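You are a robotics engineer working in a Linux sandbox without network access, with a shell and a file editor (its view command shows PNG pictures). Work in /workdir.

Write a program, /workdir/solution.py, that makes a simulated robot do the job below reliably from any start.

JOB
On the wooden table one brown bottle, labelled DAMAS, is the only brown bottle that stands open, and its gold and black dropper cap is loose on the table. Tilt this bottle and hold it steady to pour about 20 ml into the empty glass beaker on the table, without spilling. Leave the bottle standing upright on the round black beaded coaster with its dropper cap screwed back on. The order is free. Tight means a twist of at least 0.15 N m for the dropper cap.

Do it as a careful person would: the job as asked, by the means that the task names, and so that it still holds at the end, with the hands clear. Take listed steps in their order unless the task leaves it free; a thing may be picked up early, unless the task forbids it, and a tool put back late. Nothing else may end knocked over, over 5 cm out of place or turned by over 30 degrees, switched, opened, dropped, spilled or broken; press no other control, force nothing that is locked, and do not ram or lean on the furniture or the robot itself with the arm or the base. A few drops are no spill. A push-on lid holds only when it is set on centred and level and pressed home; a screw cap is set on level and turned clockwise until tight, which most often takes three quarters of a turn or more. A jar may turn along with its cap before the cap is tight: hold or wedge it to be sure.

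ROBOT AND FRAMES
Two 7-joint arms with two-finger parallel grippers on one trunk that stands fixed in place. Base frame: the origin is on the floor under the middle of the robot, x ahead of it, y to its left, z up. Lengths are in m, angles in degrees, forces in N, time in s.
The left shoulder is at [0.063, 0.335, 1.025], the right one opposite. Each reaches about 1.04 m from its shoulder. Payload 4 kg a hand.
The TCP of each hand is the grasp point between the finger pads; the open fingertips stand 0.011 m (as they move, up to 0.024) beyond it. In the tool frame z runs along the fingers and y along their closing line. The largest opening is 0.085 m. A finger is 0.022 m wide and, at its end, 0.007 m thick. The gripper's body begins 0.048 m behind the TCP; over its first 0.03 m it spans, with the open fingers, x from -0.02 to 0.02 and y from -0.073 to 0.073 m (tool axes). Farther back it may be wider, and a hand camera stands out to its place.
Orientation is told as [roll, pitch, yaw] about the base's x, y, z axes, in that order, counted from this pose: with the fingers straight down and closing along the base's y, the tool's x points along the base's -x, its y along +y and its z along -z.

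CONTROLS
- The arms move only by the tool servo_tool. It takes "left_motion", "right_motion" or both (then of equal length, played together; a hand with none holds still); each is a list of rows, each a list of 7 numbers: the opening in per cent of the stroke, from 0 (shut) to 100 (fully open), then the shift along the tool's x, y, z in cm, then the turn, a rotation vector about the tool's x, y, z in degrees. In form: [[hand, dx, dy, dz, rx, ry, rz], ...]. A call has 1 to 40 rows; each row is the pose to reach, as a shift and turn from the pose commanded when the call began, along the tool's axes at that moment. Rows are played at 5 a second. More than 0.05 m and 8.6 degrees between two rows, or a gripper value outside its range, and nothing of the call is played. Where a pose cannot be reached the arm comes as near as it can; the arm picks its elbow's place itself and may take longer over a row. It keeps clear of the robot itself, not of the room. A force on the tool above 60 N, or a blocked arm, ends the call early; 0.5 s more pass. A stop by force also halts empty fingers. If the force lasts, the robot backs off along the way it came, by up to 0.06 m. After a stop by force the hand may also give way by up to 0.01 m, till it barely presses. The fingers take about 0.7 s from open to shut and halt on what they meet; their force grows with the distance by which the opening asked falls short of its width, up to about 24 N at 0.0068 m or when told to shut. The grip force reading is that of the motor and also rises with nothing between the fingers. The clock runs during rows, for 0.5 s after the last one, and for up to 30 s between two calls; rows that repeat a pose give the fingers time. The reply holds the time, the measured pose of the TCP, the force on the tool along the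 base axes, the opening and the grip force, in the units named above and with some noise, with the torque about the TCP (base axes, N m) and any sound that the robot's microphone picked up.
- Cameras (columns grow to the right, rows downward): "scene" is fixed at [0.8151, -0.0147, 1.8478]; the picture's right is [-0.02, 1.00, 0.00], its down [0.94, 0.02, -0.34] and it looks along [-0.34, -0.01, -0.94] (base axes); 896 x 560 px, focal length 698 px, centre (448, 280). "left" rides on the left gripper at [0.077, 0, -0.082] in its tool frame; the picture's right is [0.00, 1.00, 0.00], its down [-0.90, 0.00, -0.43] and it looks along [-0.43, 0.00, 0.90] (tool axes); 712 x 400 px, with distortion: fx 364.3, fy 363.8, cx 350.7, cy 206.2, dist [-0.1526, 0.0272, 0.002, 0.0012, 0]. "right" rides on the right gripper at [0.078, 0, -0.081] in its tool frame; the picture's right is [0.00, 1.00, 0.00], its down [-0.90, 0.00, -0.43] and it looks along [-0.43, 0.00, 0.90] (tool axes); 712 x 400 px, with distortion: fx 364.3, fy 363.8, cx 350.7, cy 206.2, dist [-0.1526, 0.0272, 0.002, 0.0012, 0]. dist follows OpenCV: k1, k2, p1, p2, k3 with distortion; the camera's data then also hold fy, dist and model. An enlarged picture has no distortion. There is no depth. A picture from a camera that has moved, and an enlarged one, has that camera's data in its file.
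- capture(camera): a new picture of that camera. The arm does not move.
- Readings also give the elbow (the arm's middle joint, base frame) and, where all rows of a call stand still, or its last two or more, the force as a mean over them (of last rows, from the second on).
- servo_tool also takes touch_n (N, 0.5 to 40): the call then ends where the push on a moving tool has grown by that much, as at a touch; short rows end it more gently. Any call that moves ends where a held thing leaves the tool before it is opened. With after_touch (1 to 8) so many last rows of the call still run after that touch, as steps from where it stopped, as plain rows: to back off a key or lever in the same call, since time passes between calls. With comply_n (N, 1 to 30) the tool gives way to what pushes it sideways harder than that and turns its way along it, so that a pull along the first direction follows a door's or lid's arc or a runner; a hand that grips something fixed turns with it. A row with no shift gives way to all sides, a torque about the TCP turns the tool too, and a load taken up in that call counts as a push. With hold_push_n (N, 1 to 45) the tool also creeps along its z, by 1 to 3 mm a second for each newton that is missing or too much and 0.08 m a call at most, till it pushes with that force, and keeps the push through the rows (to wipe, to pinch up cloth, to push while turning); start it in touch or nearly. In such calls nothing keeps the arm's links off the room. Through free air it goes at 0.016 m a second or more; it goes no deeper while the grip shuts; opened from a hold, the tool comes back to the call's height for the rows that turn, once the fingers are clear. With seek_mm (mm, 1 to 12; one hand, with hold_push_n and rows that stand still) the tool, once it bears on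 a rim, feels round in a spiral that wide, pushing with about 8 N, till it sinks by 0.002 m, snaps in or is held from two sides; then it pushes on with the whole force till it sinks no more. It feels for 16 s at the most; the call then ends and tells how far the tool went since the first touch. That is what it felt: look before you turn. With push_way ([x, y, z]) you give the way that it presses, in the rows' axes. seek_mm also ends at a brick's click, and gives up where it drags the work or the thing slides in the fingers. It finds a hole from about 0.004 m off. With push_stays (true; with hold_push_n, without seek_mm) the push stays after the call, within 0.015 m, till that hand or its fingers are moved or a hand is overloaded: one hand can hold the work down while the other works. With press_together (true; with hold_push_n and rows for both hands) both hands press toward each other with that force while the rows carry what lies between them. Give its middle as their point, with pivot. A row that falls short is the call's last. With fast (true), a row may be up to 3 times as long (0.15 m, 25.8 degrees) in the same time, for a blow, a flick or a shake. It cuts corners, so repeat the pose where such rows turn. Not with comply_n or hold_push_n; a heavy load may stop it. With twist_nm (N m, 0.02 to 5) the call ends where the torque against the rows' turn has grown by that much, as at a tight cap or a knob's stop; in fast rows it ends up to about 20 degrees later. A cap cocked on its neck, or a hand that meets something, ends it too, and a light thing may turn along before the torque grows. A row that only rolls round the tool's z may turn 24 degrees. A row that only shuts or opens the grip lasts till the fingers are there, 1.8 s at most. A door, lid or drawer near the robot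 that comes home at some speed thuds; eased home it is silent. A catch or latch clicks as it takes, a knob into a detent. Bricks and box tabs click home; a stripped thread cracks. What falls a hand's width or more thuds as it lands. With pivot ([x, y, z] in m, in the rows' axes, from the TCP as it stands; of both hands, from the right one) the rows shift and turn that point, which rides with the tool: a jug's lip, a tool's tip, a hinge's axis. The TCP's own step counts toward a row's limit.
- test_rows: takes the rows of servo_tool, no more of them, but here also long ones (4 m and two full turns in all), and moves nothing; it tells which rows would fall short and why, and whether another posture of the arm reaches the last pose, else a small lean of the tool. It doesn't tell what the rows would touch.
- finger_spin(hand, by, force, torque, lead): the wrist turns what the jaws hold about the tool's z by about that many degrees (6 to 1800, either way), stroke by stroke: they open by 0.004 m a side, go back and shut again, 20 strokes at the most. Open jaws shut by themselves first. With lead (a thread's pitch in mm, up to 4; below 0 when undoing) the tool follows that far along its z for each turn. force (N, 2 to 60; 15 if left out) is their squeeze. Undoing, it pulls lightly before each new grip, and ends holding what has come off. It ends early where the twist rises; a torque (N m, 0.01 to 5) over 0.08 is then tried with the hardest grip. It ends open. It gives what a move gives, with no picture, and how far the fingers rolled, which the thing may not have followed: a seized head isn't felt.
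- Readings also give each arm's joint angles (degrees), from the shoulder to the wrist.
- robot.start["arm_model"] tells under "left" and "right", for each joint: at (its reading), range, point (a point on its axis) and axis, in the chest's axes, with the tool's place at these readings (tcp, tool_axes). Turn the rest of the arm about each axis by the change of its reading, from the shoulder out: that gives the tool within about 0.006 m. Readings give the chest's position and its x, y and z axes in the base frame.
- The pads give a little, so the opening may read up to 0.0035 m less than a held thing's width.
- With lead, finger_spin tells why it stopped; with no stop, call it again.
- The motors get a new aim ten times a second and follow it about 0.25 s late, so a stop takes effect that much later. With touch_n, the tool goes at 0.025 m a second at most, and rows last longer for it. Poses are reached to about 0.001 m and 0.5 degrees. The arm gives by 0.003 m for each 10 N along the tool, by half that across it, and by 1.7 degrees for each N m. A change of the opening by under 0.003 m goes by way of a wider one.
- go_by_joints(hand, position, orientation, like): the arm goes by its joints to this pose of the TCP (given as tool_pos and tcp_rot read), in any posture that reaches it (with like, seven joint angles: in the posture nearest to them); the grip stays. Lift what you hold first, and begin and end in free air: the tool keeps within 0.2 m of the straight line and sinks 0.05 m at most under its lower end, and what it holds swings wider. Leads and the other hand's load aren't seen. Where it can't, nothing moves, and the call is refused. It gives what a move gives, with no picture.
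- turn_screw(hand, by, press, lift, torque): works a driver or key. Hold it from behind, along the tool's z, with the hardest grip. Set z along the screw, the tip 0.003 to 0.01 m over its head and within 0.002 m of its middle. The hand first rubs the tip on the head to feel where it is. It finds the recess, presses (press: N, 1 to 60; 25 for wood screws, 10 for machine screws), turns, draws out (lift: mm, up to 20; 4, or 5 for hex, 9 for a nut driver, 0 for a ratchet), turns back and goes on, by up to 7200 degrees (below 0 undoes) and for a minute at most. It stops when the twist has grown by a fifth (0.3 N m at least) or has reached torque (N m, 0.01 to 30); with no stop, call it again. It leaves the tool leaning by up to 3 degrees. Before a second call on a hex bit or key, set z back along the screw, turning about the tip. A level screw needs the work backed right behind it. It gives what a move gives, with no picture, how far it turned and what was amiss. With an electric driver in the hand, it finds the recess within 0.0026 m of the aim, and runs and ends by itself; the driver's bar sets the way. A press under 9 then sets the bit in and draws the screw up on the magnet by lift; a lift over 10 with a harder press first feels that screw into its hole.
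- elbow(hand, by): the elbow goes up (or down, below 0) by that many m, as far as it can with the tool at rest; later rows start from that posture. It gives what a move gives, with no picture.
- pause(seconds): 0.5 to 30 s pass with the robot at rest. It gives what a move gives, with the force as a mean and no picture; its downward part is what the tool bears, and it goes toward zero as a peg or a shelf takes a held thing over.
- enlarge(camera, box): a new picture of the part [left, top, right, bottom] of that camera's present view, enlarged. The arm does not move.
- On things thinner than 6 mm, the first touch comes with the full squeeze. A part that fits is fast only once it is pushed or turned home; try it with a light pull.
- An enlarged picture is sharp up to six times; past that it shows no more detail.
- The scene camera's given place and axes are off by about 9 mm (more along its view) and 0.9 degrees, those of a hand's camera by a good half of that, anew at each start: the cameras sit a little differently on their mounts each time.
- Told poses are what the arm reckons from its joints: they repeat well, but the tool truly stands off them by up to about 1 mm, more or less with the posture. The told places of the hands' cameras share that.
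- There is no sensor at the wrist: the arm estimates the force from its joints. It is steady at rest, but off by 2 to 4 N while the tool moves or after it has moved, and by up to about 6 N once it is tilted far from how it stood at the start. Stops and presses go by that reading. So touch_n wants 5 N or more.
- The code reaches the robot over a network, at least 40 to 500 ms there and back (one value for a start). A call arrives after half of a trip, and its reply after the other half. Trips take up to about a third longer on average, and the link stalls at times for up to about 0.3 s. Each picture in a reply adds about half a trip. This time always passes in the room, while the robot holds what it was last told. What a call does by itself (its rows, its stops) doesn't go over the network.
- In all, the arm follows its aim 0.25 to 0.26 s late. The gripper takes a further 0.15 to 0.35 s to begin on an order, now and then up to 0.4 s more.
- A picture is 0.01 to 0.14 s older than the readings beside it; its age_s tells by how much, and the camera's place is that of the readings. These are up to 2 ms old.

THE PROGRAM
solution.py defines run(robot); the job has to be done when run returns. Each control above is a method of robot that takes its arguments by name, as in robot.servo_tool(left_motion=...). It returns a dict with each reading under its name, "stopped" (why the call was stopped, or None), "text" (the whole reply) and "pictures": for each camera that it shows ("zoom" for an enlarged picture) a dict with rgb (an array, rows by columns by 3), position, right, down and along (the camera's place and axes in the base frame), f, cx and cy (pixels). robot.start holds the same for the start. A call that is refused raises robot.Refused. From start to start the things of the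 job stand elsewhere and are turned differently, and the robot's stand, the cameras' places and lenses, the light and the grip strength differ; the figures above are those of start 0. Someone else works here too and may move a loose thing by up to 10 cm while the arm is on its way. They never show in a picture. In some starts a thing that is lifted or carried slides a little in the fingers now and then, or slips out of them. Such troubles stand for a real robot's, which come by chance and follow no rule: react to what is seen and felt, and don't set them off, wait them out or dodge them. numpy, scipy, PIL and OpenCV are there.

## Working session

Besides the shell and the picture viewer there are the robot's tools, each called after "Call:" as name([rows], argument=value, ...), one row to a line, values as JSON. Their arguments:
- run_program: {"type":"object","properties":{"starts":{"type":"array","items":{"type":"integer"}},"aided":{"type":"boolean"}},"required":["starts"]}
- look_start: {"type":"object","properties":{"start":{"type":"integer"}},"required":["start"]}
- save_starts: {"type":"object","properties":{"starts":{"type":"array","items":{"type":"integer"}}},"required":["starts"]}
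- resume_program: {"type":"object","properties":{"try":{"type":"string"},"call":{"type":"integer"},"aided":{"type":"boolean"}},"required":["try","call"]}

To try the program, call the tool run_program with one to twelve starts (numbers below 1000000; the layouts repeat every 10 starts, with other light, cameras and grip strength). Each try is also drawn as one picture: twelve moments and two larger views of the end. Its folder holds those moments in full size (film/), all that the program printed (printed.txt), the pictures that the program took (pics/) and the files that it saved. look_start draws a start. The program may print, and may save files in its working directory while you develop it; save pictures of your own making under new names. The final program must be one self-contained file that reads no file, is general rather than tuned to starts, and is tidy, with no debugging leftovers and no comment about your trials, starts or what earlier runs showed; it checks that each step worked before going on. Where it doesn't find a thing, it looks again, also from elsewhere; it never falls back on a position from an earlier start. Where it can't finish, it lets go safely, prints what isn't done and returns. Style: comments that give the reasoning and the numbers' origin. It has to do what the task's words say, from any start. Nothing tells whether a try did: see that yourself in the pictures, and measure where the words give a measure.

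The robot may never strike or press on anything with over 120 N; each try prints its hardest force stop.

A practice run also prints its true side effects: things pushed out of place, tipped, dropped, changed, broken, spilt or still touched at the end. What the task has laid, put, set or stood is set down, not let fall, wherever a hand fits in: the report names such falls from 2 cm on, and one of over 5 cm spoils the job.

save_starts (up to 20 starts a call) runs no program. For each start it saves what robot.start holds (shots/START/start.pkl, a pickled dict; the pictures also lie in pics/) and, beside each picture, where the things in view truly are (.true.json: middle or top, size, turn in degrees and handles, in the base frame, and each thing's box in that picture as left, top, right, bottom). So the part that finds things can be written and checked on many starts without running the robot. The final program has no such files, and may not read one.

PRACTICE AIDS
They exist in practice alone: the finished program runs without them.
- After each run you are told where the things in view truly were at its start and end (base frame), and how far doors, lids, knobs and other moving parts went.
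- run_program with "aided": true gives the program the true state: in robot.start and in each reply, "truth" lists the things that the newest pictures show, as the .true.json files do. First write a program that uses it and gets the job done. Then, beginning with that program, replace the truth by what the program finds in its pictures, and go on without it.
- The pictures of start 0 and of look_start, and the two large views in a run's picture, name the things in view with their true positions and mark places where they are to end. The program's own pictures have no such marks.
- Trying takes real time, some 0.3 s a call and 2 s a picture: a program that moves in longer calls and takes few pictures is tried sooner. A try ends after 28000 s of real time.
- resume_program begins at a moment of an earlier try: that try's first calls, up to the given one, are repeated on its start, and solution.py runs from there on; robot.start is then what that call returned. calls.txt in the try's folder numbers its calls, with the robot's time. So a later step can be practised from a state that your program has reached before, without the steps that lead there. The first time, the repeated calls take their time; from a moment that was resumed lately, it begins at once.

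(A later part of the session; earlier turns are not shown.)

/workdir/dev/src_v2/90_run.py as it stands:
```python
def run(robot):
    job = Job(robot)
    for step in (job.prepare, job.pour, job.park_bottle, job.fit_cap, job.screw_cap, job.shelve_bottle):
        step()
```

```bash
cd /workdir; cat dev/src/70_gauge.py; sed -n 1,200p dev/src/80_job.py
```

```text
# ---------------------------------------------------------------- gauges

# The glass shows by thin dark lines: one up each wall and one round the foot (radii, height; m).
WALL_LINE, FOOT_LINE, FOOT_HEIGHT = 0.0231, 0.0235, 0.001
BORE, BEAKER_FLOOR = 0.0239, 0.0015     # inner radius by the spacing of the scale, and floor


def log_colours(view, points):
    return np.log(view.sample(view.pixels(points), 0.7) + 5)


def dark_line(profile, span):
    """How much darker each place of a profile is than those span entries to either side."""
    padded = np.pad(profile, span, mode="edge")
    return np.minimum(padded[:-2 * span], padded[2 * span:]) - profile


def arc(radius, heading, spread):
    return radius * np.array([bearing(heading + angle) for angle in np.linspace(-spread, spread, 41)])


def locate_glass(view, guess):
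    """The beaker's foot, from a close side view of it, up to 12 mm from a guess; or None."""
    eye = view.camera.at
    side = bearing(heading_of(guess - eye) + 90)
    across, heights = np.arange(-0.042, 0.042, 0.0001), np.arange(0.010, 0.036, 0.0005)
    # The median over the height keeps upright lines and drops wood grain and things behind.
    tone = log_colours(view, guess + np.outer(across, side) + heights[:, None, None] * Z).mean(-1)
    slope = np.median(np.gradient(tone, axis=1), axis=0)
    line = np.maximum(dark_line(np.cumsum(slope), 7), 0)
    edge, unrest = (np.convolve(np.abs(slope), np.ones(span), "same") for span in (11, 31))
    # The glass ends in an edge 2 mm outside each wall line, and beyond that the picture is calm.
    # The edge counts by itself too, since drops or a reflection may hide the line.
    walls = [np.sqrt((line + 0.1) * np.roll(edge, 19 * way)) - np.roll(unrest, 43 * way) for way in (1, -1)]
    scales = (across - across[:, None]) / (2 * WALL_LINE)
    pairs = np.where(np.abs(scales - 1) < 0.07, walls[0][:, None] + walls[1], -1)
    first, second = np.unravel_index(pairs.argmax(), pairs.shape)
    if min(walls[0][first], walls[1][second]) < 0.05:
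        return None
    # The walls' spacing gives the distance, and then the foot's line gives the height.
    foot = eye + (guess + (across[first] + across[second]) / 2 * side - eye) / scales[first, second]
    foot[2] = guess[2]
    lifts = np.arange(-0.006, 0.006, 0.0001)
    tone = log_colours(view, foot + arc(FOOT_LINE, heading_of(eye - foot), 60) + lifts[:, None, None] * Z)
    return foot + (lifts[dark_line(tone.mean(axis=(1, 2)), 7).argmax()] - FOOT_HEIGHT) * Z


class Level:
    """Reads the beaker's contents in close side views, against a view of it while it was empty."""

    HEIGHTS = np.arange(0.002, 0.028, 0.0001)

    def __init__(self):
        self.foot, self.eye, self.wet = None, None, False
        self.dry_tint, self.background = 0.0, 0.0

    def aim(self, view, foot):
        if self.wet:
            # Liquid hides the line that gives the foot's height, so that height stays as it was.
            self.background *= max(apart(foot, self.foot), apart(view.camera.at, self.eye)) < 0.005
            self.foot = np.append(foot[:2], self.foot[2])
        else:
            self.foot, self.eye = foot, view.camera.at
            self.dry_tint = self.floor_tint(view)
            # Edges of things behind the glass are discounted; the floor's own stands for no liquid.
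            self.background = np.maximum(self.edges(view), 0) * (self.HEIGHTS > 0.0045)

    def floor_tint(self, view):
        """How blue the beaker's floor looks: a puddle is bluer than wood, a shadow only darker."""
        rings = np.array([arc(radius, 0, 180) for radius in np.arange(0.002, 0.018, 0.001)])
        colours = log_colours(view, self.foot + 0.003 * Z + rings)
        return (colours[..., 2] - colours[..., 0]).mean()

    def edges(self, view):
        """How much each height looks like the near and the far edge of a surface.

        The near edge is dark above and light below, the far edge bluer below than above. The
        clips keep the printed scale and drops on the wall from outvoting a whole arc.
        """
        facing, lifts = heading_of(view.camera.at - self.foot), self.HEIGHTS[:, None, None] * Z
        front, back = (log_colours(view, self.foot + arc(BORE, heading, 50) + lifts)
                       for heading in (facing, facing + 180))
        grey, blue = front.mean(-1), cv2.blur(back[..., 2] - back[..., 0], (1, 13))
        return np.array([np.pad(np.clip(grey[:-6] - grey[6:], -0.3, 0.3).mean(axis=1), 3),
                         np.pad(np.clip(blue[:-20] - blue[20:], -0.15, 0.15).mean(axis=1), 10, mode="edge")])

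    def read(self, view):
        """Millilitres, and whether they are at rest; only then is the near edge crisp."""
        near, far = self.edges(view) - self.background
        best = np.where(far > 0.025, near + 1.5 * far, 0).argmax()
        calm = min(near[best], 2 * far[best]) > 0.15
        millilitres = 1e6 * np.pi * BORE ** 2 * (self.HEIGHTS[best] - BEAKER_FLOOR)
        # The first drops turn the floor 3 % bluer; the bare floor itself reads up to 3 ml.
        self.wet = self.wet or self.floor_tint(view) > self.dry_tint + 0.025 or (calm and millilitres > 5)
        return (float(millilitres), calm) if self.wet else (0.0, True)


def tube_offset(view, bottle):
    """How far the cap's tube stands off the middle of the neck, across this view.

    In the dark mouth, 13 mm wide, the tube shows as a pale band of half that width, whatever lies
    behind the bottle.
    """
    bottle, _ = refine(view, [NECK, SHOULDER], bottle, (X, Y, Z))
    mouth = bottle.carry(BOTTLE_HEIGHT * Z)
    ahead = bearing(heading_of(mouth - view.camera.at))
    side, across = np.cross(Z, ahead), np.arange(-0.006, 0.006, 0.0001)
    points = mouth + np.outer(across, side) + np.linspace(-0.003, 0.003, 13)[:, None, None] * ahead
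    tone = np.median(log_colours(view, points).mean(-1), axis=0)
    tone = np.minimum(tone, np.percentile(tone, 70))    # no glint may outshine the tube
    offsets = across[np.abs(across) < 0.004]
    bands = np.abs(across - offsets[:, None]) < TUBE_RADIUS
    match = (bands - bands.mean(axis=1, keepdims=True)) @ tone / bands.std(axis=1)
    return offsets[match.argmax()] * side


def collar_height(view, bottle):
    """Height over the bottle's foot of a cap that sits on its neck; infinite if none is seen."""
    bottle, _ = refine(view, [SHOULDER, LABEL], bottle, (X, Y, Z))
    ahead = bearing(heading_of(bottle.at - view.camera.at))
    cap, support = fit(view, [BULB, FLANGE, COLLAR], bottle @ Pose(TIGHT * Z), 0.012,
                       (np.cross(Z, ahead), Z), ahead, 8)
    return (bottle.inverse() @ cap).at[2] if support.mean() > 0.35 else np.inf


# ---------------------------------------------------------------- the job

WANTED_ML = 20.0
ENOUGH_ML = 18.9    # the smallest move that the joints make adds about 2 ml
# Near level, a degree of tilt frees a wedge 41 mm wide and 100 mm long, 75 mm from the lip.
ML_PER_DEGREE = 5.5
DRY_TILT = 68       # the liquid stands well below the shoulder, so nothing flows yet
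# The hands' headings at the bottle while it is capped, square to each other.
CAPPING, STEADYING = -35, 55
TUBE_CLEAR = BOTTLE_HEIGHT + TUBE_LENGTH + 0.02     # a height of the collar with the tube over the neck


class Moved(Exception):
    """The beaker isn't where it was."""


def about(liked, spread):
    """Headings up to spread from the liked one, nearest first."""
    return sorted(range(liked - spread, liked + spread + 1, 10), key=lambda heading: abs(heading - liked))


class Job(Bench):
    """The right hand handles the bottle; the left one watches the pour and handles the cap."""

    def __init__(self, robot):
        super().__init__(robot)
        self.bottle = "bottle"      # its name among the shapes, which changes once it is capped
        self.grip_heading = 0       # the right hand's heading when it last took the bottle
        self.watch = None           # the left camera's view of the beaker
        self.level = Level()
        self.tilt, self.poured = float(DRY_TILT), 0.0
        self.cap_on_neck = False

    def prepare(self):
        right = self.right
        for hand in (self.left, right):
            if hand.reading("width") < STROKE - 0.001 or not hand.calibrate(
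                    self.robot.start["pictures"][hand.name]):
                hand.open_to(STROKE)
                hand.calibrate(hand.call("capture", camera=hand.name)["pictures"][hand.name])
        self.survey("bottle", "beaker", "coaster", "cap")
        # The wrist must bend the other way to hold the hand level, which takes a move by joints.
        rest = self.resting_pose()
        right.roll_for(rest.axes)
        right.go(Pose(rest.at + [-0.08, 0, 0.04], attitude(30, 55)))
        right.change_posture(rest, [0, 5, 0, 127, 48, -34, -35])

    def resting_pose(self):
        """Where the right hand waits: above all things, and out of the left hand's way."""
        return Pose([0.58, -0.16, self.table + 0.22], attitude(30, 15))

    def look_again(self, *names):
        """Takes both hands out of the scene camera's way and finds these things anew."""
        self.raise_left(LOOKOUT)
        self.right.go(self.right.pose + 0.04 * Z, pace=CAREFUL)
        self.travel(self.right, self.resting_pose(), CAREFUL)
        self.survey(*names)

    # ------------------------------------------------------------ the bottle

    def take_bottle(self, liked, low=False):
        """Grips the bottle from the side.

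        Tipped by 15 degrees the hand's motor block passes over the coaster. The low grip is for
        capping: it keeps the hand's camera under the other hand's knuckles.
        """
        right, name = self.right, self.bottle
        height, pitch, short = (0.062, 6, 0.004) if low else (0.067, 15, 0.0)

        def plan():
            goals = [Pose(self.things[name].at + height * Z, attitude(heading, pitch)).backed(short)
                     for heading in about(liked, 10 if low else 40)]
            return self.choose(right, [[goal.backed(0.13) + 0.02 * Z, goal.backed(0.065), goal]
                                       for goal in goals], spare=[name])

        for _ in range(TRIES):
            right.open_to(STROKE)
            right.go(self.close_in(right, name, plan), pace=SLOW)
            if right.grasp(name, self.things[name]) and self.check_load(right):
                self.grip_heading, right.first_load = heading_of(right.pose.axes[:, 2]), right.load
                return
            self.release_bottle()
        raise Unfinished("can't get hold of the bottle")

    def release_bottle(self):
        right = self.right
        if right.holds:
            self.things[self.bottle] = Pose((right.pose @ right.load).at)
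        right.open_to(STROKE)
        right.go(right.pose.backed(0.07), pace=CAREFUL)

    def bottle_at(self, foot, heading):
        """The right hand's pose that has the bottle upright with its foot there."""
        inside = self.right.load.inverse()
        return Pose(foot, turn(Z, heading - heading_of(inside.axes[:, 2]))) @ inside

    def bottle_height(self):
        """Of its foot, in the right hand, over the table."""
        return (self.right.pose @ self.right.load).at[2] - self.table

    def lift_bottle(self):
        """Has the bottle in the right hand, higher than the coaster, and makes sure of the grip."""
        right = self.right
        if not right.holds:
            self.take_bottle(30)
        if self.bottle_height() < 0.03:
            right.go(right.pose + 0.04 * Z, pace=SLOW)
        self.inspect(right)

    def lower_bottle(self, foot, heading, hover=0.025):
        """Brings the bottle over a place and sinks it by touch; true if it is borne at that height."""
        self.travel(self.right, self.bottle_at(foot + hover * Z, heading), CAREFUL)
        self.check_load(self.right)
        self.right.go(self.bottle_at(foot + hover * Z, heading), pace=SLOW)
        # The coaster's floor is 10 mm over the table and 11 mm under its rim.
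        return self.right.press_down(hover + 0.015) and abs(self.table + self.bottle_height() - foot[2]) < 0.006

    # ------------------------------------------------------------ pouring

    def pouring_pose(self, heading, tilt):
        """The bottle leans to the hand's left, with its lip 8 mm short of the beaker's middle.

        Level, the lip is 25 mm over the rim and the bottle's belly 10 mm. While the bottle is
        steeper, the lip stays higher and farther back, or the lower finger would meet the glass.
        """
        spout, steep = bearing(heading + 90), np.cos(np.radians(tilt))
        lip = (self.things["beaker"].at - (0.008 + 0.1 * max(steep - 0.3, 0)) * spout
               + (BEAKER_HEIGHT + 0.025 + BOTTLE_HEIGHT * max(steep - 0.15, 0)) * Z)
        upright = self.bottle_at(-BOTTLE_HEIGHT * Z - NECK_RADIUS * spout, heading)
        return Pose(lip, turn(bearing(heading), -tilt)) @ upright

    def pouring_way(self):
        """From upright beside the beaker, and higher than its rim, to level over it."""
        beaker = self.things["beaker"].at
        ways = [[self.bottle_at(beaker - 0.085 * bearing(heading + 90) + 0.085 * Z, heading),
                 *(self.pouring_pose(heading, tilt) for tilt in (45, 65, 90))] for heading in about(0, 40)]
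        return self.choose(self.right, ways, spare=["beaker"])

    def watching_pose(self, liked):
        """The left camera, under its hand, looks 20 degrees down at the beaker."""
        eye = self.things["beaker"].at + 0.11 * Z
        return self.choose(self.left, [[self.left.looking_from(eye - 0.27 * bearing(side), attitude(side, 45, 180))]
                                       for side in about(liked, 20)])[0]

    def beaker_picture(self, leeway):
        """A close-up of the beaker's lower half and the place of its foot, unless it has gone."""
        beaker = self.things["beaker"]
        # Falling drops may spoil one picture.
        for _ in range(2):
            view = self.left.close_up(self.watch, beaker.carry(lathe((-2, 30), (30, 30))))
            foot = locate_glass(view, beaker.at)
            if foot is not None and apart(foot, beaker.at) < leeway:
                return view, foot
        raise Moved

    def sight_beaker(self):
        self.watch = self.left.view()
        for leeway in (0.025, 0.005):
            view, foot = self.beaker_picture(leeway)
            self.things["beaker"] = Pose([*foot[:2], self.table])
        self.level.aim(view, foot)

    def read_level(self):
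        """Waits up to 15 s for the liquid to come to rest, since its waves read too high."""
        levels = []
        for _ in range(6):
            level, calm = self.level.read(self.beaker_picture(0.006)[0])
            if calm or level < WANTED_ML / 4:
                return level
            levels.append(level)
            self.left.call("pause", seconds=2.5)
        return float(np.median(levels[-3:]))

    def fill(self, heading):
        """Tilts the bottle by small steps and holds it steady after each, till the beaker has enough."""
        right = self.right
        right.go(*(self.pouring_pose(heading, tilt) for tilt in (45, 57, DRY_TILT)), pace=CAREFUL)
        for _ in range(60):
            self.inspect(right)
            self.poured = self.read_level()
            if self.poured > ENOUGH_ML:
                return
            # The joints stick and then catch up, so a step starts from the measured tilt and aims
            # at little more than half of what is missing. While the bottle is steep its surface is
            # short and a degree gives less, so steps may be longer.
            tilt = angle_between((right.pose @ right.load).axes[:, 2], Z)
            step = np.clip(0.6 * (WANTED_ML - self.poured) / ML_PER_DEGREE, 0.2, 1.1)
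            self.tilt = max(self.tilt, float(tilt))
            if tilt > 115:
                break
            # After a break it goes on a little short of where it was.
            tilt = max(tilt + step * (1 + 0.25 * max(82 - tilt, 0)), self.tilt - 1.5)
            right.go(self.pouring_pose(heading, tilt), pace=(0.005, 0.8), rest=6)
        raise Unfinished("the bottle has run dry")

    def pour(self):
        left, right = self.left, self.right
        # The left camera faces the bottle's mouth; each new attempt gives it another background.
        for side in (-55, -45, -62, -38):
            self.raise_left(WATCH)
```

```bash
cd /workdir; sed -n 200,460p dev/src/80_job.py; cat dev/src/90_run.py
```

```text
            self.raise_left(WATCH)
            self.lift_bottle()
            waiting = self.pouring_way()[0]
            heading = round(heading_of(waiting.axes[:, 2]))
            right.go(right.pose + max(0.085 - self.bottle_height(), 0) * Z, pace=CAREFUL, rest=0)
            self.travel(right, waiting, CAREFUL)
            self.travel(left, self.watching_pose(heading + side))
            try:
                self.sight_beaker()
                self.inspect(right)
                try:
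                    self.fill(heading)
                finally:
                    right.go(*(self.pouring_pose(heading, tilt) for tilt in (DRY_TILT, 57, 45)), waiting,
                             pace=CAREFUL)
                self.poured = self.read_level()
                if self.poured > ENOUGH_ML - 1:
                    print(f"The beaker holds about {self.poured:.0f} ml.")
                    return
            except Moved:
                self.look_again("beaker")
        raise Unfinished(f"the pour doesn't get past {self.poured:.0f} ml")

    # ------------------------------------------------------------ capping

    def capping_place(self, plan):
        """Bare table where both hands have room, and the left one reaches the cap from above."""
        cap = self.things["cap"]
        places = plan.open_places(BOTTLE_RADIUS + 0.018)
        # The left hand's knuckles need 0.11 m to either side of the lying cap.
        places = places[np.abs((places - cap.at) @ np.cross(cap.axes[:, 2], Z)) > 0.11]
        for place in sorted(places, key=lambda place: apart(place, [0.57, 0.25]))[:400]:
            above = Pose(place + 0.16 * Z, attitude(CAPPING, 90))
            steady = Pose(place + 0.075 * Z, attitude(STEADYING, 6))
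            if self.left.slack(above) > 0.02 and self.clearance(
                    self.right, [steady.backed(0.1), steady], emptied=True) > 0.004:
                return place
        raise Unfinished("no room on the table to cap the bottle")

    def park_bottle(self):
        right = self.right
        self.lift_bottle()
        for _ in range(TRIES):
            plan = self.look_down()
            self.note(plan, ["cap", "coaster"])
            if self.lower_bottle(self.capping_place(plan), STEADYING):
                self.release_bottle()
                if not self.sight(right, "bottle"):
                    raise Unfinished("the bottle isn't standing where it was set")
                self.travel(right, self.resting_pose())
                return
            right.go(right.pose + 0.04 * Z, pace=SLOW)
            self.travel(right, self.resting_pose(), CAREFUL)
        raise Unfinished("can't stand the bottle on the table")

    def take_cap(self):
        """Grips the collar from the bulb's side, 50 degrees below level, 7 mm from the fingertips.

        Rolled over, that grip holds the tube upright in full view of the hand's camera.
        """
        left = self.left

        def plan():
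            cap = self.things["cap"]
            goal = Pose(cap.at, attitude(heading_of(-cap.axes[:, 2]), 50)).backed(0.0165)
            return [goal.backed(0.11), goal.backed(0.045), goal]

        for _ in range(TRIES):
            left.open_to(0.06)
            left.roll_for(plan()[0].axes)
            left.go(self.close_in(left, "cap", plan, sharp=True), pace=SLOW)
            if left.grasp("cap", self.things["cap"]):
                left.go(left.pose + 0.03 * Z, pace=SLOW)
                return
            left.open_to(0.06)
            left.go(left.pose.backed(0.07))
        raise Unfinished("can't get hold of the cap")

    def cap_at(self, height, back=0.0):
        """The left hand's pose that has the cap upright, its collar this far over the bottle's foot."""
        inside = self.left.load.inverse()
        collar = self.things["bottle"].at + height * Z - back * bearing(CAPPING)
        return Pose(collar, turn(Z, CAPPING - heading_of(inside.axes[:, 2]))) @ inside

    def measure_cap(self):
        """Hangs the cap over the bottle, where the right camera sees it from the side.

        The left camera looks along the pads, and can hardly tell how it sits between them.
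        """
        left, right = self.left, self.right
        left.go(self.cap_at(TUBE_CLEAR + 0.02), pace=CAREFUL)
        # Looking 37 degrees down it has the table behind the pale tube.
        eye = self.things["bottle"].at + 0.38 * Z - 0.2 * bearing(STEADYING)
        self.travel(right, right.looking_from(eye, attitude(STEADYING, 12)))
        self.inspect(left)

    def centre_cap(self):
        """The collar finds the thread only within 2 mm; each camera is that sure only across its view."""
        left, right = self.left, self.right
        for _ in range(TRIES):
            offset = (tube_offset(right.view(), right.pose @ right.load)
                      + tube_offset(left.view(), self.things["bottle"]))
            if np.linalg.norm(offset) < 0.0007:
                return
            left.go(left.pose + -offset, pace=SLOW)

    def fit_cap(self):
        left = self.left
        if self.cap_on_neck:
            return
        self.take_cap()
        self.raise_left(LOOKOUT)
        left.roll_for(self.cap_at(TUBE_CLEAR).axes)
        for _ in range(TRIES):
            self.measure_cap()
            # From farther back the left camera has the bottle in view.
            left.go(self.cap_at(TUBE_CLEAR, 0.09), pace=CAREFUL)
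            self.take_bottle(STEADYING, low=True)
            self.sight(left, "bottle", sharp=True)
            left.go(self.cap_at(TUBE_CLEAR), self.cap_at(TUBE_CLEAR - 0.01), pace=CAREFUL)
            # 28 mm short of its seat the collar still leaves the mouth in view.
            if not left.follow(route(left.pose, [self.cap_at(SEATED + 0.028)], (0.005, 3)), touch_n=6):
                self.centre_cap()
                # On the neck's rim it would stand 12 mm higher.
                if left.press_down(0.036) and (left.pose @ left.load).at[2] - self.table < SEATED + 0.005:
                    left.open_to(0.06)
                    self.cap_on_neck = True
                    del self.things["cap"]
                    return
            left.go(self.cap_at(TUBE_CLEAR + 0.02), pace=SLOW)
            self.release_bottle()
        raise Unfinished("the cap doesn't go onto the neck")

    def screw_cap(self):
        """The right hand keeps the bottle from turning, and its camera sees whether the cap is home."""
        left, right = self.left, self.right
        # From above, the fingertips end level with the collar's lower edge, clear of the shoulder.
        collar = Pose(self.things["bottle"].at + (SEATED + 0.0135) * Z, attitude(CAPPING, 90, 110))
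        self.travel(left, Pose(collar.at + 0.004 * Z, attitude(CAPPING, 72, 180)), CAREFUL)
        for _ in range(TRIES):
            left.go(collar + 0.004 * Z, collar, pace=CAREFUL)
            # Twice the twist that is asked for; the thread's pitch is 2.5 mm.
            spin = left.call("finger_spin", hand="left", by=900, force=24, torque=0.3, lead=2.5)
            left.open_to(STROKE)
            left.go(left.pose + 0.03 * Z, pace=CAREFUL)
            twisted = "twist" in (spin["stopped"] or "")
            if twisted and collar_height(right.view(), right.pose @ right.load) < TIGHT + 0.0017:
                self.bottle = right.holds = "capped bottle"
                self.things[self.bottle] = self.things.pop("bottle")
                return
            left.roll_for(collar.axes)
            if twisted:
                # Stiff but not home: it sits askew, and turning it back lets it find the thread.
                left.go(collar, pace=CAREFUL)
                left.call("finger_spin", hand="left", by=-abs(spin["fingers rolled"]) - 90, force=24, lead=-2.5)
                left.open_to(STROKE)
                left.roll_for(collar.axes)
        raise Unfinished("the cap doesn't screw down")

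    # ------------------------------------------------------------ the coaster

    def shelve_bottle(self):
        left, right = self.left, self.right
        self.note(self.look_down(0.12), ["coaster", "beaker"])
        for _ in range(TRIES):
            self.lift_bottle()
            expected = self.things["coaster"].at
            foot = expected + COASTER_FLOOR * Z
            ways = [[self.bottle_at(foot + 0.025 * Z, heading), self.bottle_at(foot, heading),
                     self.bottle_at(foot, heading).backed(0.07)] for heading in about(40, 40)]
            hover = self.choose(right, ways, spare=["coaster"])[0]
            self.travel(right, hover, CAREFUL)
            if not self.sight(left, "coaster"):
                self.look_again("coaster")
            elif apart(expected, self.things["coaster"].at) < 0.012 and self.lower_bottle(
                    self.things["coaster"].at + COASTER_FLOOR * Z, heading_of(hover.axes[:, 2])):
                self.release_bottle()
                if not self.sight(right, self.bottle):
                    raise Unfinished("the bottle isn't standing where it was set")
                right.go(right.pose.backed(0.03) + 0.1 * Z)
                self.sight(left, "coaster")
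                # The coaster's flat floor is 14 mm wider all round than the bottle.
                if apart(self.things["coaster"].at, self.things[self.bottle].at) < 0.014:
                    return
        raise Unfinished("can't stand the bottle in the middle of the coaster")

    # ------------------------------------------------------------ mishaps

    def put_bottle_back(self):
        """Sets it down where it last stood; from 60 mm up, since it may hang lower than is known."""
        foot = self.things[self.bottle].at
        if np.linalg.norm((self.right.pose @ self.right.load).at - foot) > 0.005:
            if np.linalg.norm(self.left.pose.at - foot) < 0.3:
                self.raise_left(LOOKOUT)
            self.lower_bottle(foot, self.grip_heading, hover=0.06)
        self.release_bottle()

    def put_cap_back(self):
        """Lays it where it last lay, once the tube is out of the neck and the other hand away."""
        left, right = self.left, self.right
        lying = self.things["cap"] @ left.load.inverse()
        if abs(left.twist_to(lying.axes)) > 90:
            left.go(left.pose + max(self.table + TUBE_CLEAR + 0.03 - left.pose.at[2], 0) * Z, pace=SLOW)
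            left.go(left.pose + -0.05 * bearing(CAPPING), pace=CAREFUL)
            self.free_right_hand()
            left.roll_for(lying.axes)
        self.travel(left, lying + 0.04 * Z, CAREFUL)
        left.press_down(0.05)
        left.open_to(0.06)
        left.go(left.pose.backed(0.07), pace=CAREFUL)

    def free_right_hand(self):
        if self.right.holds:
            self.put_bottle_back()
            self.travel(self.right, self.resting_pose())

    def recover(self, hand):
        """After a slip: what is still in the fingers is put back, and what has fallen is looked for."""
        name, right = hand.holds, self.right
        # The narrowest part that the fingers could still hold is the tube, 6.6 mm wide.
        if hand.reading("width") > 0.003:
            return self.put_cap_back() if name == "cap" else self.put_bottle_back()
        hand.open_to(STROKE)
        hand.go(hand.pose.backed(0.07) + 0.02 * Z, pace=CAREFUL)
        if name == "cap":
            if right.holds and collar_height(right.view(), right.pose @ right.load) < SEATED + 0.005:
                self.cap_on_neck = True
                del self.things["cap"]
                return
            self.free_right_hand()
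        self.look_again(name)

    def persist(self, step):
        """Does a step, and begins it anew after a slip."""
        slip = None
        for _ in range(TRIES + 1):
            try:
                if slip:
                    self.recover(slip.hand)
                return step()
            except Slipped as error:
                print(f"Trying again, as {error}.")
                slip = error
        raise Unfinished(str(slip))

    def let_go(self):
        """Leaves both hands empty, without letting anything fall."""
        for hand, put_back in ((self.left, self.put_cap_back), (self.right, self.put_bottle_back)):
            if hand.holds:
                hand.grip_width = 0.0
                try:
                    put_back()
                except (Unfinished, self.robot.Refused):
                    hand.press_down(hand.pose.at[2] - self.table)
                    hand.open_to(STROKE)


def run(robot):
    job = Job(robot)
    steps = [("finding the things", job.prepare), ("pouring", job.pour),
             ("standing the bottle down", job.park_bottle), ("setting the cap on", job.fit_cap),
             ("screwing it tight", job.screw_cap), ("standing the bottle on the coaster", job.shelve_bottle)]
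    while steps:
        try:
            job.persist(steps[0][1])
        except (Unfinished, robot.Refused) as error:
            print(f"Not done: {', '.join(name for name, _ in steps)}. The reason: {error}.")
            job.let_go()
            return
        del steps[0]
    print("Done: the bottle stands capped on the coaster.")
```

```bash
cd /workdir; cat dev/spy.py dev/vis.py dev/build.py dev/sub.py; cat /tmp/w/p14.py
```

```text
# ---- development shim
import pickle, time, traceback, base64, os
np.set_printoptions(precision=4, suppress=True, linewidth=200)
_NAMES={'capped bottle':'dropper bottle','bottle':'dropper bottle','beaker':'glass beaker','coaster':'beaded black coaster','cap':'dropper cap'}
_MID={'capped bottle':0.0635,'bottle':0.0635,'beaker':0.0365,'coaster':0.0105,'cap':-0.0368}
_OUT=open('spy.txt','w'); _print=print
def print(*a):
    _print(*a,file=_OUT,flush=True); t=' '.join(map(str,a))
    if t[:2] not in('  ','==') or 'MOVED' in t or 'SOUND' in t or 'left the tool' in t or t.startswith('== end'): _print(t[:400] if 'Traceback' not in t else t)
class Spy:
    def __init__(s,robot,n=0):
        s.r=robot; s.start=robot.start; s.Refused=robot.Refused; s.n=n; s.truth={}; s.t0=time.time(); s.log=[]; s.t=0; s.keep('start',{},robot.start)
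    def keep(s,name,args,rep):
        for t in rep.get('truth') or []: s.truth[t['name']]=t
        s.t=rep.get('time_s',s.t)
        r={k:v for k,v in rep.items() if k not in('pictures','text')}
        r['pictures']={c:{k:v for k,v in p.items() if k!='rgb'} for c,p in (rep.get('pictures') or {}).items()}
        if 'sound' in rep.get('text',''): print('   SOUND',[l for l in rep['text'].split('\n') if 'sound' in l])
        if rep.get('stopped'): print('   stop',s.n,rep['stopped'][:60 if 'as much as was asked' in rep['stopped'] else 300],rep.get('fingers rolled',''))
        s.log.append(dict(n=s.n,name=name,args=args,rep=r,wall=time.time()-s.t0))
    def save(s): pickle.dump(s.log,open('log.pkl','wb'))
    def __getattr__(s,name):
        def f(**k):
            rep=getattr(s.r,name)(**k); s.n+=1; s.keep(name,k,rep); return rep
        return f
    def err(s,name,pose):
        t=s.truth.get(_NAMES[name])
        return None if t is None else np.round(1000*(pose.carry(_MID[name]*Z)-t['centre']),1)
    def true(s,name):
        t=s.truth[_NAMES[name]]; c=np.array(t['centre'],float)
        if name=='cap': return Pose(c-0.0368*bearing(t['yaw']+90),turn(Z,t['yaw']+270)@turn(Y,90))
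        return Pose([c[0],c[1],t['foot_top_z'][0]])
def _state(job):
    P=lambda p: None if p is None else (p.at.tolist(),p.axes.tolist())
    return dict(table=float(job.table),scene_error=None if job.scene_error is None else job.scene_error.tolist(),things={k:P(v) for k,v in job.things.items()},
      hands={h.name:dict(opening=h.opening,mount=P(h.mount),holds=h.holds,load=P(h.load),first_load=P(h.first_load),grip_width=h.grip_width) for h in(job.left,job.right)},
      extra={k:v for k,v in job.__dict__.items() if isinstance(v,(bool,int,float,str))})
def _restore(job,d):
    P=lambda p: None if p is None else Pose(p[0],np.array(p[1]))
    job.__dict__.update(d['extra']); job.table=d['table']; job.scene_error=None if d['scene_error'] is None else np.array(d['scene_error']); job.things={k:P(v) for k,v in d['things'].items()}
    for h in(job.left,job.right):
        e=d['hands'][h.name]; h.opening=e['opening']; h.mount=P(e['mount']); h.holds=e['holds']; h.load=P(e['load']); h.first_load=P(e['first_load']); h.grip_width=e['grip_width']
_plain_run=run
def run(robot):
    spy=Spy(robot,_RESUME['n'] if _RESUME else 0); sup=[]; marks=[]
    f0=fit
    def fit1(*a,**k):
        r=f0(*a,**k); sup.append(r[1].round(2).tolist()); return r
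    globals()['fit']=fit1
    def watch(meth):
        m0=getattr(Bench,meth)
        def g(self,hand,*a,**k):
            sup.clear(); st=_state(self); n0=spy.n; c0=time.process_time(); ok=m0(self,hand,*a,**k)
            name=a[0] if meth=='sight' else hand.holds
            pose=self.things[name] if meth=='sight' else hand.pose@hand.load
            e=spy.err(name,pose)
            spy.log.append(dict(name='@'+meth,n=n0+1,hand=hand.name,thing=name,before=st,after=_state(self),ok=ok,err=e,truth=spy.truth.get(_NAMES[name])))
            if not(meth=='check_load' and ok and e is not None and np.abs(e).max()<3 and 68<getattr(self,'tilt',0) and (spy.truth.get(_NAMES[name]) or {}).get("tilt",0)>69): print(f'  [{n0+1} {spy.t:.0f}s] {meth} {hand.name} {name} {ok} err {e} sup {sup} at {pose.at}',f'lean {angle_between(pose.axes[:,2],Z):.1f}/{(spy.truth.get(_NAMES[name]) or {}).get("tilt")}' if meth!='sight' else '',f'cpu {time.process_time()-c0:.2f}')
            if _ASSIST and meth=='sight' and e is not None and (not ok or np.abs(e).max()>5):
                print('   ASSISTED'); self.things[name]=spy.true(name); ok=True
                if self.scene_error is None: self.scene_error=np.zeros(3)
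            return ok
        setattr(Bench,meth,g)
    watch('sight'); watch('check_load')
    sb=Job.sight_beaker
    def sb1(self):
        try: sb(self)
        except Moved: print(f'  [{spy.n} {spy.t:.0f}s] beaker MOVED',spy.err('beaker',self.things['beaker'])); raise
        print(f'  [{spy.n} {spy.t:.0f}s] beaker',spy.err('beaker',self.things['beaker']),self.level.foot)
        spy.log.append(dict(name='@beaker',n=spy.n,foot=self.level.foot,truth=spy.truth.get(_NAMES['beaker'])))
    Job.sight_beaker=sb1
    ml0=Level.read; mls=[]
    def ml1(L,v):
        r=ml0(L,v); near,far=L.edges(v)-L.background; b=np.where(far>0.025,near+1.5*far,0).argmax()
        mls.append(f'{r[0]:.1f}{"c" if r[1] else ""}({L.floor_tint(v)-L.dry_tint:.2f} {near[b]:.2f} {far[b]:.2f})'); return r
    Level.read=ml1
    rl=Job.read_level
    def rl1(self):
        mls.clear()
        try: r=rl(self)
        except Moved: print(f'  [{spy.n} {spy.t:.0f}s] level MOVED',mls,spy.err('beaker',self.things['beaker'])); raise
        print(f'  [{spy.n} {spy.t:.0f}s] tilt {angle_between((self.right.pose@self.right.load).axes[:,2],Z):.2f} level {r:.1f}',' '.join(mls)); return r
    Job.read_level=rl1
    for fn in('tube_offset','collar_height'):
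        def mk2(fn,f0):
            def g(*a):
                r=f0(*a); t=spy.truth.get('dropper cap'); b=spy.truth.get('dropper bottle')
                print(f'  [{spy.n} {spy.t:.0f}s] {fn}',np.round(r*1000,1),t and b and np.round(1000*(np.array(t['centre'])-b['centre']))); return r
            return g
        globals()[fn]=mk2(fn,globals()[fn])
    n0=Bench.note
    def note(self,plan,names,*a):
        r=n0(self,plan,names,*a); print(f'  [{spy.n} {spy.t:.0f}s] note',{n:spy.err(n,self.things[n]) if n not in r else 'missing' for n in names}); return r
    Bench.note=note
    live=[not _RESUME]
    for nm in _STEPS:
        def mk(nm,m0):
            def g(self,*a,**k):
                if not live[0]:
                    if nm!=_RESUME['step']: return
                    live[0]=True; _restore(self,_RESUME['state'])
                print(f'== {nm} after call {spy.n}, t={spy.t:.0f}, wall={time.time()-spy.t0:.0f}'); spy.log.append(dict(name='@step',step=nm,n=spy.n,state=_state(self))); spy.save()
                if nm==_STOP: raise SystemExit
                if nm in _SKIP: return
                return m0(self,*a,**k)
            return g
        setattr(Job,nm,mk(nm,getattr(Job,nm)))
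    try: _plain_run(spy)
    except Exception: print(traceback.format_exc())
    except SystemExit: pass
    print(f'== end after call {spy.n}, t={spy.t:.0f}, wall={time.time()-spy.t0:.0f}, began {time.strftime("%H:%M:%S",time.gmtime(spy.t0))}'); spy.save()
import os,pickle,json,sys,glob,time
sys.path.insert(0,'/workdir/dev')
from mont import mont
for _f in sorted(glob.glob('/workdir/dev/src/[0-8]*.py')): exec(compile(open(_f).read(),_f,'exec'))
np.set_printoptions(precision=4,suppress=True,linewidth=190)
def load(n):
    if os.path.exists(n+'.pkl'): p=pickle.load(open(n+'.pkl','rb'))
    else: p={k:(np.array(v) if isinstance(v,list) else v) for k,v in json.load(open(n+'.json')).items()}
    p['rgb']=cv2.cvtColor(cv2.imread(n+'.png'),cv2.COLOR_BGR2RGB); return p
def told(rep,h): return Pose(rep[h+'_tool_pos'],Rotation.from_euler('xyz',rep[h+'_tcp_rot'],degrees=True).as_matrix()@np.diag([-1.,1,-1]))
def draw(view,items,k=2,box=None,gamma=0.7):
    im=cv2.resize((255*(view.rgb/255)**gamma).astype(np.uint8)[...,::-1].copy(),None,fx=k,fy=k,interpolation=cv2.INTER_CUBIC)
    allu=[]
    for shape,pose,col in items:
        e=Outline(view,shape,pose); u=view.pixels(pose.carry(e.points)); allu.append(u)
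        for a in u*k-.5:
            if np.abs(a).max()<1e4: cv2.circle(im,(int(a[0]*8),int(a[1]*8)),6,col,-1,cv2.LINE_AA,3)
    if box is not None:
        u=np.vstack(allu); lo=np.clip(u.min(0)-box,0,view.size-2); hi=np.clip(u.max(0)+box,lo+2,view.size)
        im=im[int(lo[1]*k):int(hi[1]*k),int(lo[0]*k):int(hi[0]*k)]
    return im
def calib(pic,T,S=None):
    S=S or PADS; v=View(pic); c=v.camera.axes.T
    p,sc=search(v,S,T,grid(0.012,0.0015,c[0],c[1],2*c[2]),3)
    q,sup=refine(v,S,p,c,c,reaches=(6,5,4,3,2,2))
    return q.inverse()@v.camera,sup
def six(d): return np.r_[d.at*1000,Rotation.from_matrix(d.axes).as_rotvec(degrees=True)]
NAMES={'capped bottle':'dropper bottle','bottle':'dropper bottle','beaker':'glass beaker','coaster':'beaded black coaster','cap':'dropper cap'}
def true_pose(name,t):
    c=np.array(t['centre'],float)
    if name=='cap': 
        a=bearing(t['yaw']+90); return Pose(c-0.0368*a,turn(Z,t['yaw']+270)@turn(Y,90))
    return Pose([c[0],c[1],t['foot_top_z'][0]])
def layout(i):
    T={}
    for j in (i%10,i%10+10):
        d=json.load(open(f'/workdir/shots/{j}/pics/000_scene.true.json')); d=d['things'] if isinstance(d,dict) else d
        T.update({t['name']:t for t in d})
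    return {n:true_pose(n,T[m]) for n,m in NAMES.items() if n[:4]!='capp'}

def P_(p): return None if p is None else Pose(p[0],np.array(p[1]))
class Run:
    def __init__(s,name):
        s.dir=f'/workdir/runs/{name}/'; s.log=pickle.load(open(s.dir+'log.pkl','rb')); s.calls={e['n']:e for e in s.log if e['name'][0]!='@'}
        s.events=[e for e in s.log if e['name'][0]=='@']; st=[e.get('state') or e.get('after') for e in s.events if e.get('state') or e.get('after')][-1]
        s.mount={h:P_(st['hands'][h]['mount']) for h in('left','right')}; s.table=st['table']; s.first=min(s.calls)
        for h in('left','right'):
            if np.linalg.norm(s.mount[h].at)<0.05:
                p=s.calls[0]['rep']['pictures'][h]; s.mount[h]=s.tool(0,h).inverse()@Pose(p['position'],np.column_stack([p[k] for k in('right','down','along')]))@s.mount[h]
    def pic(s,n):
        e=s.calls[n]; (c,p),=e['rep']['pictures'].items(); ns=[k for k,x in s.calls.items() if x['name'] in('capture','enlarge')]; fs=sorted(glob.glob(s.dir+'pics/*.png'),key=lambda f:int(os.path.basename(f).split('_')[0])); f=fs[len(fs)-len(ns)+ns.index(n)]; assert f.endswith(c+'.png'),(f,c)
        return {**p,'rgb':cv2.cvtColor(cv2.imread(f),cv2.COLOR_BGR2RGB)}
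    def view(s,n):
        h=s.calls[n]['args']['camera']; return View(s.pic(n),None if h=='scene' else s.tool(n,h)@s.mount[h])
    def tool(s,n,h):
        while h+'_tool_pos' not in s.calls[n]['rep']: n-=1
        return told(s.calls[n]['rep'],h)
    def truth(s,n,name):
        while n>=s.first:
            for t in s.calls[n]['rep'].get('truth') or []:
                if t['name']==NAMES[name]: return t
            n-=1
def sheet(ims,cols,f='/tmp/w/a.png',w=None,labels=None):
    w=w or 1900//cols; h=max(int(i.shape[0]*w/i.shape[1]) for i in ims); h=min(h,int(w*1.3)); out=[]
    for k,i in enumerate(ims):
        q=min(w/i.shape[1],h/i.shape[0]); r=cv2.resize(i,None,fx=q,fy=q,interpolation=cv2.INTER_AREA)[:h,:w]; c=np.zeros((h,w,3),np.uint8); c[:r.shape[0],:r.shape[1]]=r
        if labels: cv2.putText(c,str(labels[k]),(4,16),0,0.55,(0,255,255),2)
        out.append(c)
    while len(out)%cols: out.append(0*out[0])
    cv2.imwrite(f,np.vstack([np.hstack(out[i:i+cols]) for i in range(0,len(out),cols)]))

def plot(x,*ys,w=620,h=230,title='',xt=1.0):
    im=np.full((h,w,3),255,np.uint8); x=np.asarray(x); lo=min(np.min(y) for y in ys); hi=max(np.max(y) for y in ys)+1e-9
    fx=lambda a:(a-x.min())/(x.max()-x.min())*(w-1)
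    for t in np.arange(np.ceil(x.min()/xt)*xt,x.max(),xt):
        cv2.line(im,(int(fx(t)),0),(int(fx(t)),h),(220,220,220)); cv2.putText(im,f'{t:g}',(int(fx(t)),h-3),0,0.35,(0,0,0))
    for y,c in zip(ys,[(200,0,0),(0,0,200),(0,150,0),(0,150,200),(150,0,150),(0,0,0)]*3):
        cv2.polylines(im,[np.int32(np.c_[fx(x),(h-15)-(np.asarray(y)-lo)/(hi-lo)*(h-30)]*8)],False,c,1,cv2.LINE_AA,3)
    cv2.putText(im,f'{title} [{lo:.3g},{hi:.3g}]',(4,12),0,0.45,(0,0,0)); return im
import glob,sys,pickle,re
a=dict(x.split('=') if '=' in x else (x,'1') for x in sys.argv[1:])
src=''.join(open(f).read() for f in sorted(glob.glob('/workdir/dev/src/*.py')))
if 'final' not in a:
    res=None
    if 'resume' in a:
        run,step=a['resume'].split(':'); log=pickle.load(open(f'/workdir/runs/{run}/log.pkl','rb'))
        e=[x for x in log if x['name']=='@step' and x['step']==step][int(a.get('k',0))]; res=dict(n=e['n'],step=step,state=e['state']); print('resume at call',e['n'])
    steps=['prepare','pour','park_bottle','fit_cap','screw_cap','shelve_bottle']
    src+=f"\n_ASSIST={'assist' in a}\n_SKIP={a.get('skip','').split(',')}\n_STOP={a.get('stop')!r}\n_STEPS={steps}\n_RESUME={res!r}\n".replace('np.float64','float')+open('/workdir/dev/spy.py').read()
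    if 'extra' in a: src+=open(a['extra']).read()
open('/workdir/solution.py','w').write(src); compile(src,'s','exec'); print(len(src.split('\n')),'lines')
def sub(f,*pairs):
    f='/workdir/dev/src/'+f if '/' not in f else f
    s=open(f).read()
    for a,b in pairs:
        assert s.count(a)==1,(f,a,s.count(a))
        s=s.replace(a,b)
    open(f,'w').write(s)
exec(open('/workdir/dev/vis.py').read())
def hanging_cap(view, guess, dbg=None):
    ahead = bearing(heading_of(guess.at - view.camera.at))
    side = np.cross(Z, ahead)
    cap, support = fit(view, [BULB], guess, 0.012, (side, Z))
    pivot, angles = cap.carry(0.022 * Z), np.arange(-15, 15.1, 0.2)
    axis = cap.carry(np.outer(np.linspace(-0.032, -0.087, 56), Z))
    axes = np.array([(axis - pivot) @ turn(ahead, angle).T + pivot for angle in angles])
    steps = []
    for way in (side, -side):
        inside, outside = (log_colours(view, axes + (TUBE_RADIUS + gap) * way) for gap in (-0.0007, 0.0007))
        steps.append((inside - outside).reshape(len(angles), 7, 8, 3).mean(axis=2))
    band = np.minimum(np.abs(np.median([*steps, 0 * steps[0]], axis=0)), 0.06).max(axis=2).mean(axis=1)
    band = np.convolve(band, np.ones(3) / 3, "same")
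    if dbg is not None: dbg.append((angles,band))
    return cap.turned(turn(ahead, angles[band.argmax()]), pivot), support[0], band.max(), band[np.abs(angles-angles[band.argmax()])>1.5].max()
ims=[];lab=[];dbg=[]
for s in (24,28,34,36,37,38,39,40,41,42,43):
    R=Run(f'015_start{s}')
    for e in [e for e in R.events if e['name']=='@check_load' and e['hand']=='left']:
        n=e['n']; T=R.tool(n,'left'); v=R.view(n+1); g=T@P_(e['before']['hands']['left']['load'])
        p,su,b,b2=hanging_cap(v,g,dbg)
        out=[]
        for sw,sh in((8,0.005),(-9,-0.006)):
            q,*_=hanging_cap(v,g.turned(turn(T.axes[:,1],sw),g.at)+sh*Z+sh*T.axes[:,0]); out.append(1e3*np.abs(points_of('cap',q)-points_of('cap',p)).max())
        print(s,n,'sup %.2f band %.3f other %.3f'%(su,b,b2),'err',np.round(1e3*(p.carry(-0.0368*Z)-e['truth']['centre']),1),'lean %.1f'%angle_between(p.axes[:,2],Z),e['truth']['tilt'],np.round(out,1))
        ims.append(draw(v,[([BULB,TUBE],p,(0,255,0))],k=2,gamma=1)[:,620:820]); lab.append(f'{s}:{n}')
cv2.imwrite('/tmp/w/a.png',np.hstack(ims[:14])[:, :4000])
print('touch forces')
for d in sorted(glob.glob('runs/01[45]_*')):
    R=Run(d[5:]); out=[]
    for n,e in R.calls.items():
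        if e['args'].get('touch_n') and e['rep'].get('stopped'):
            h='left' if 'left_motion' in e['args'] else 'right'; k=n-1
            while h+'_wrist_force' not in R.calls[k]['rep']: k-=1
            out.append(f"{h[0]}{n}:{e['rep'][h+'_wrist_force'][2]-R.calls[k]['rep'][h+'_wrist_force'][2]:.1f}")
    print(d[5:],*out)
```

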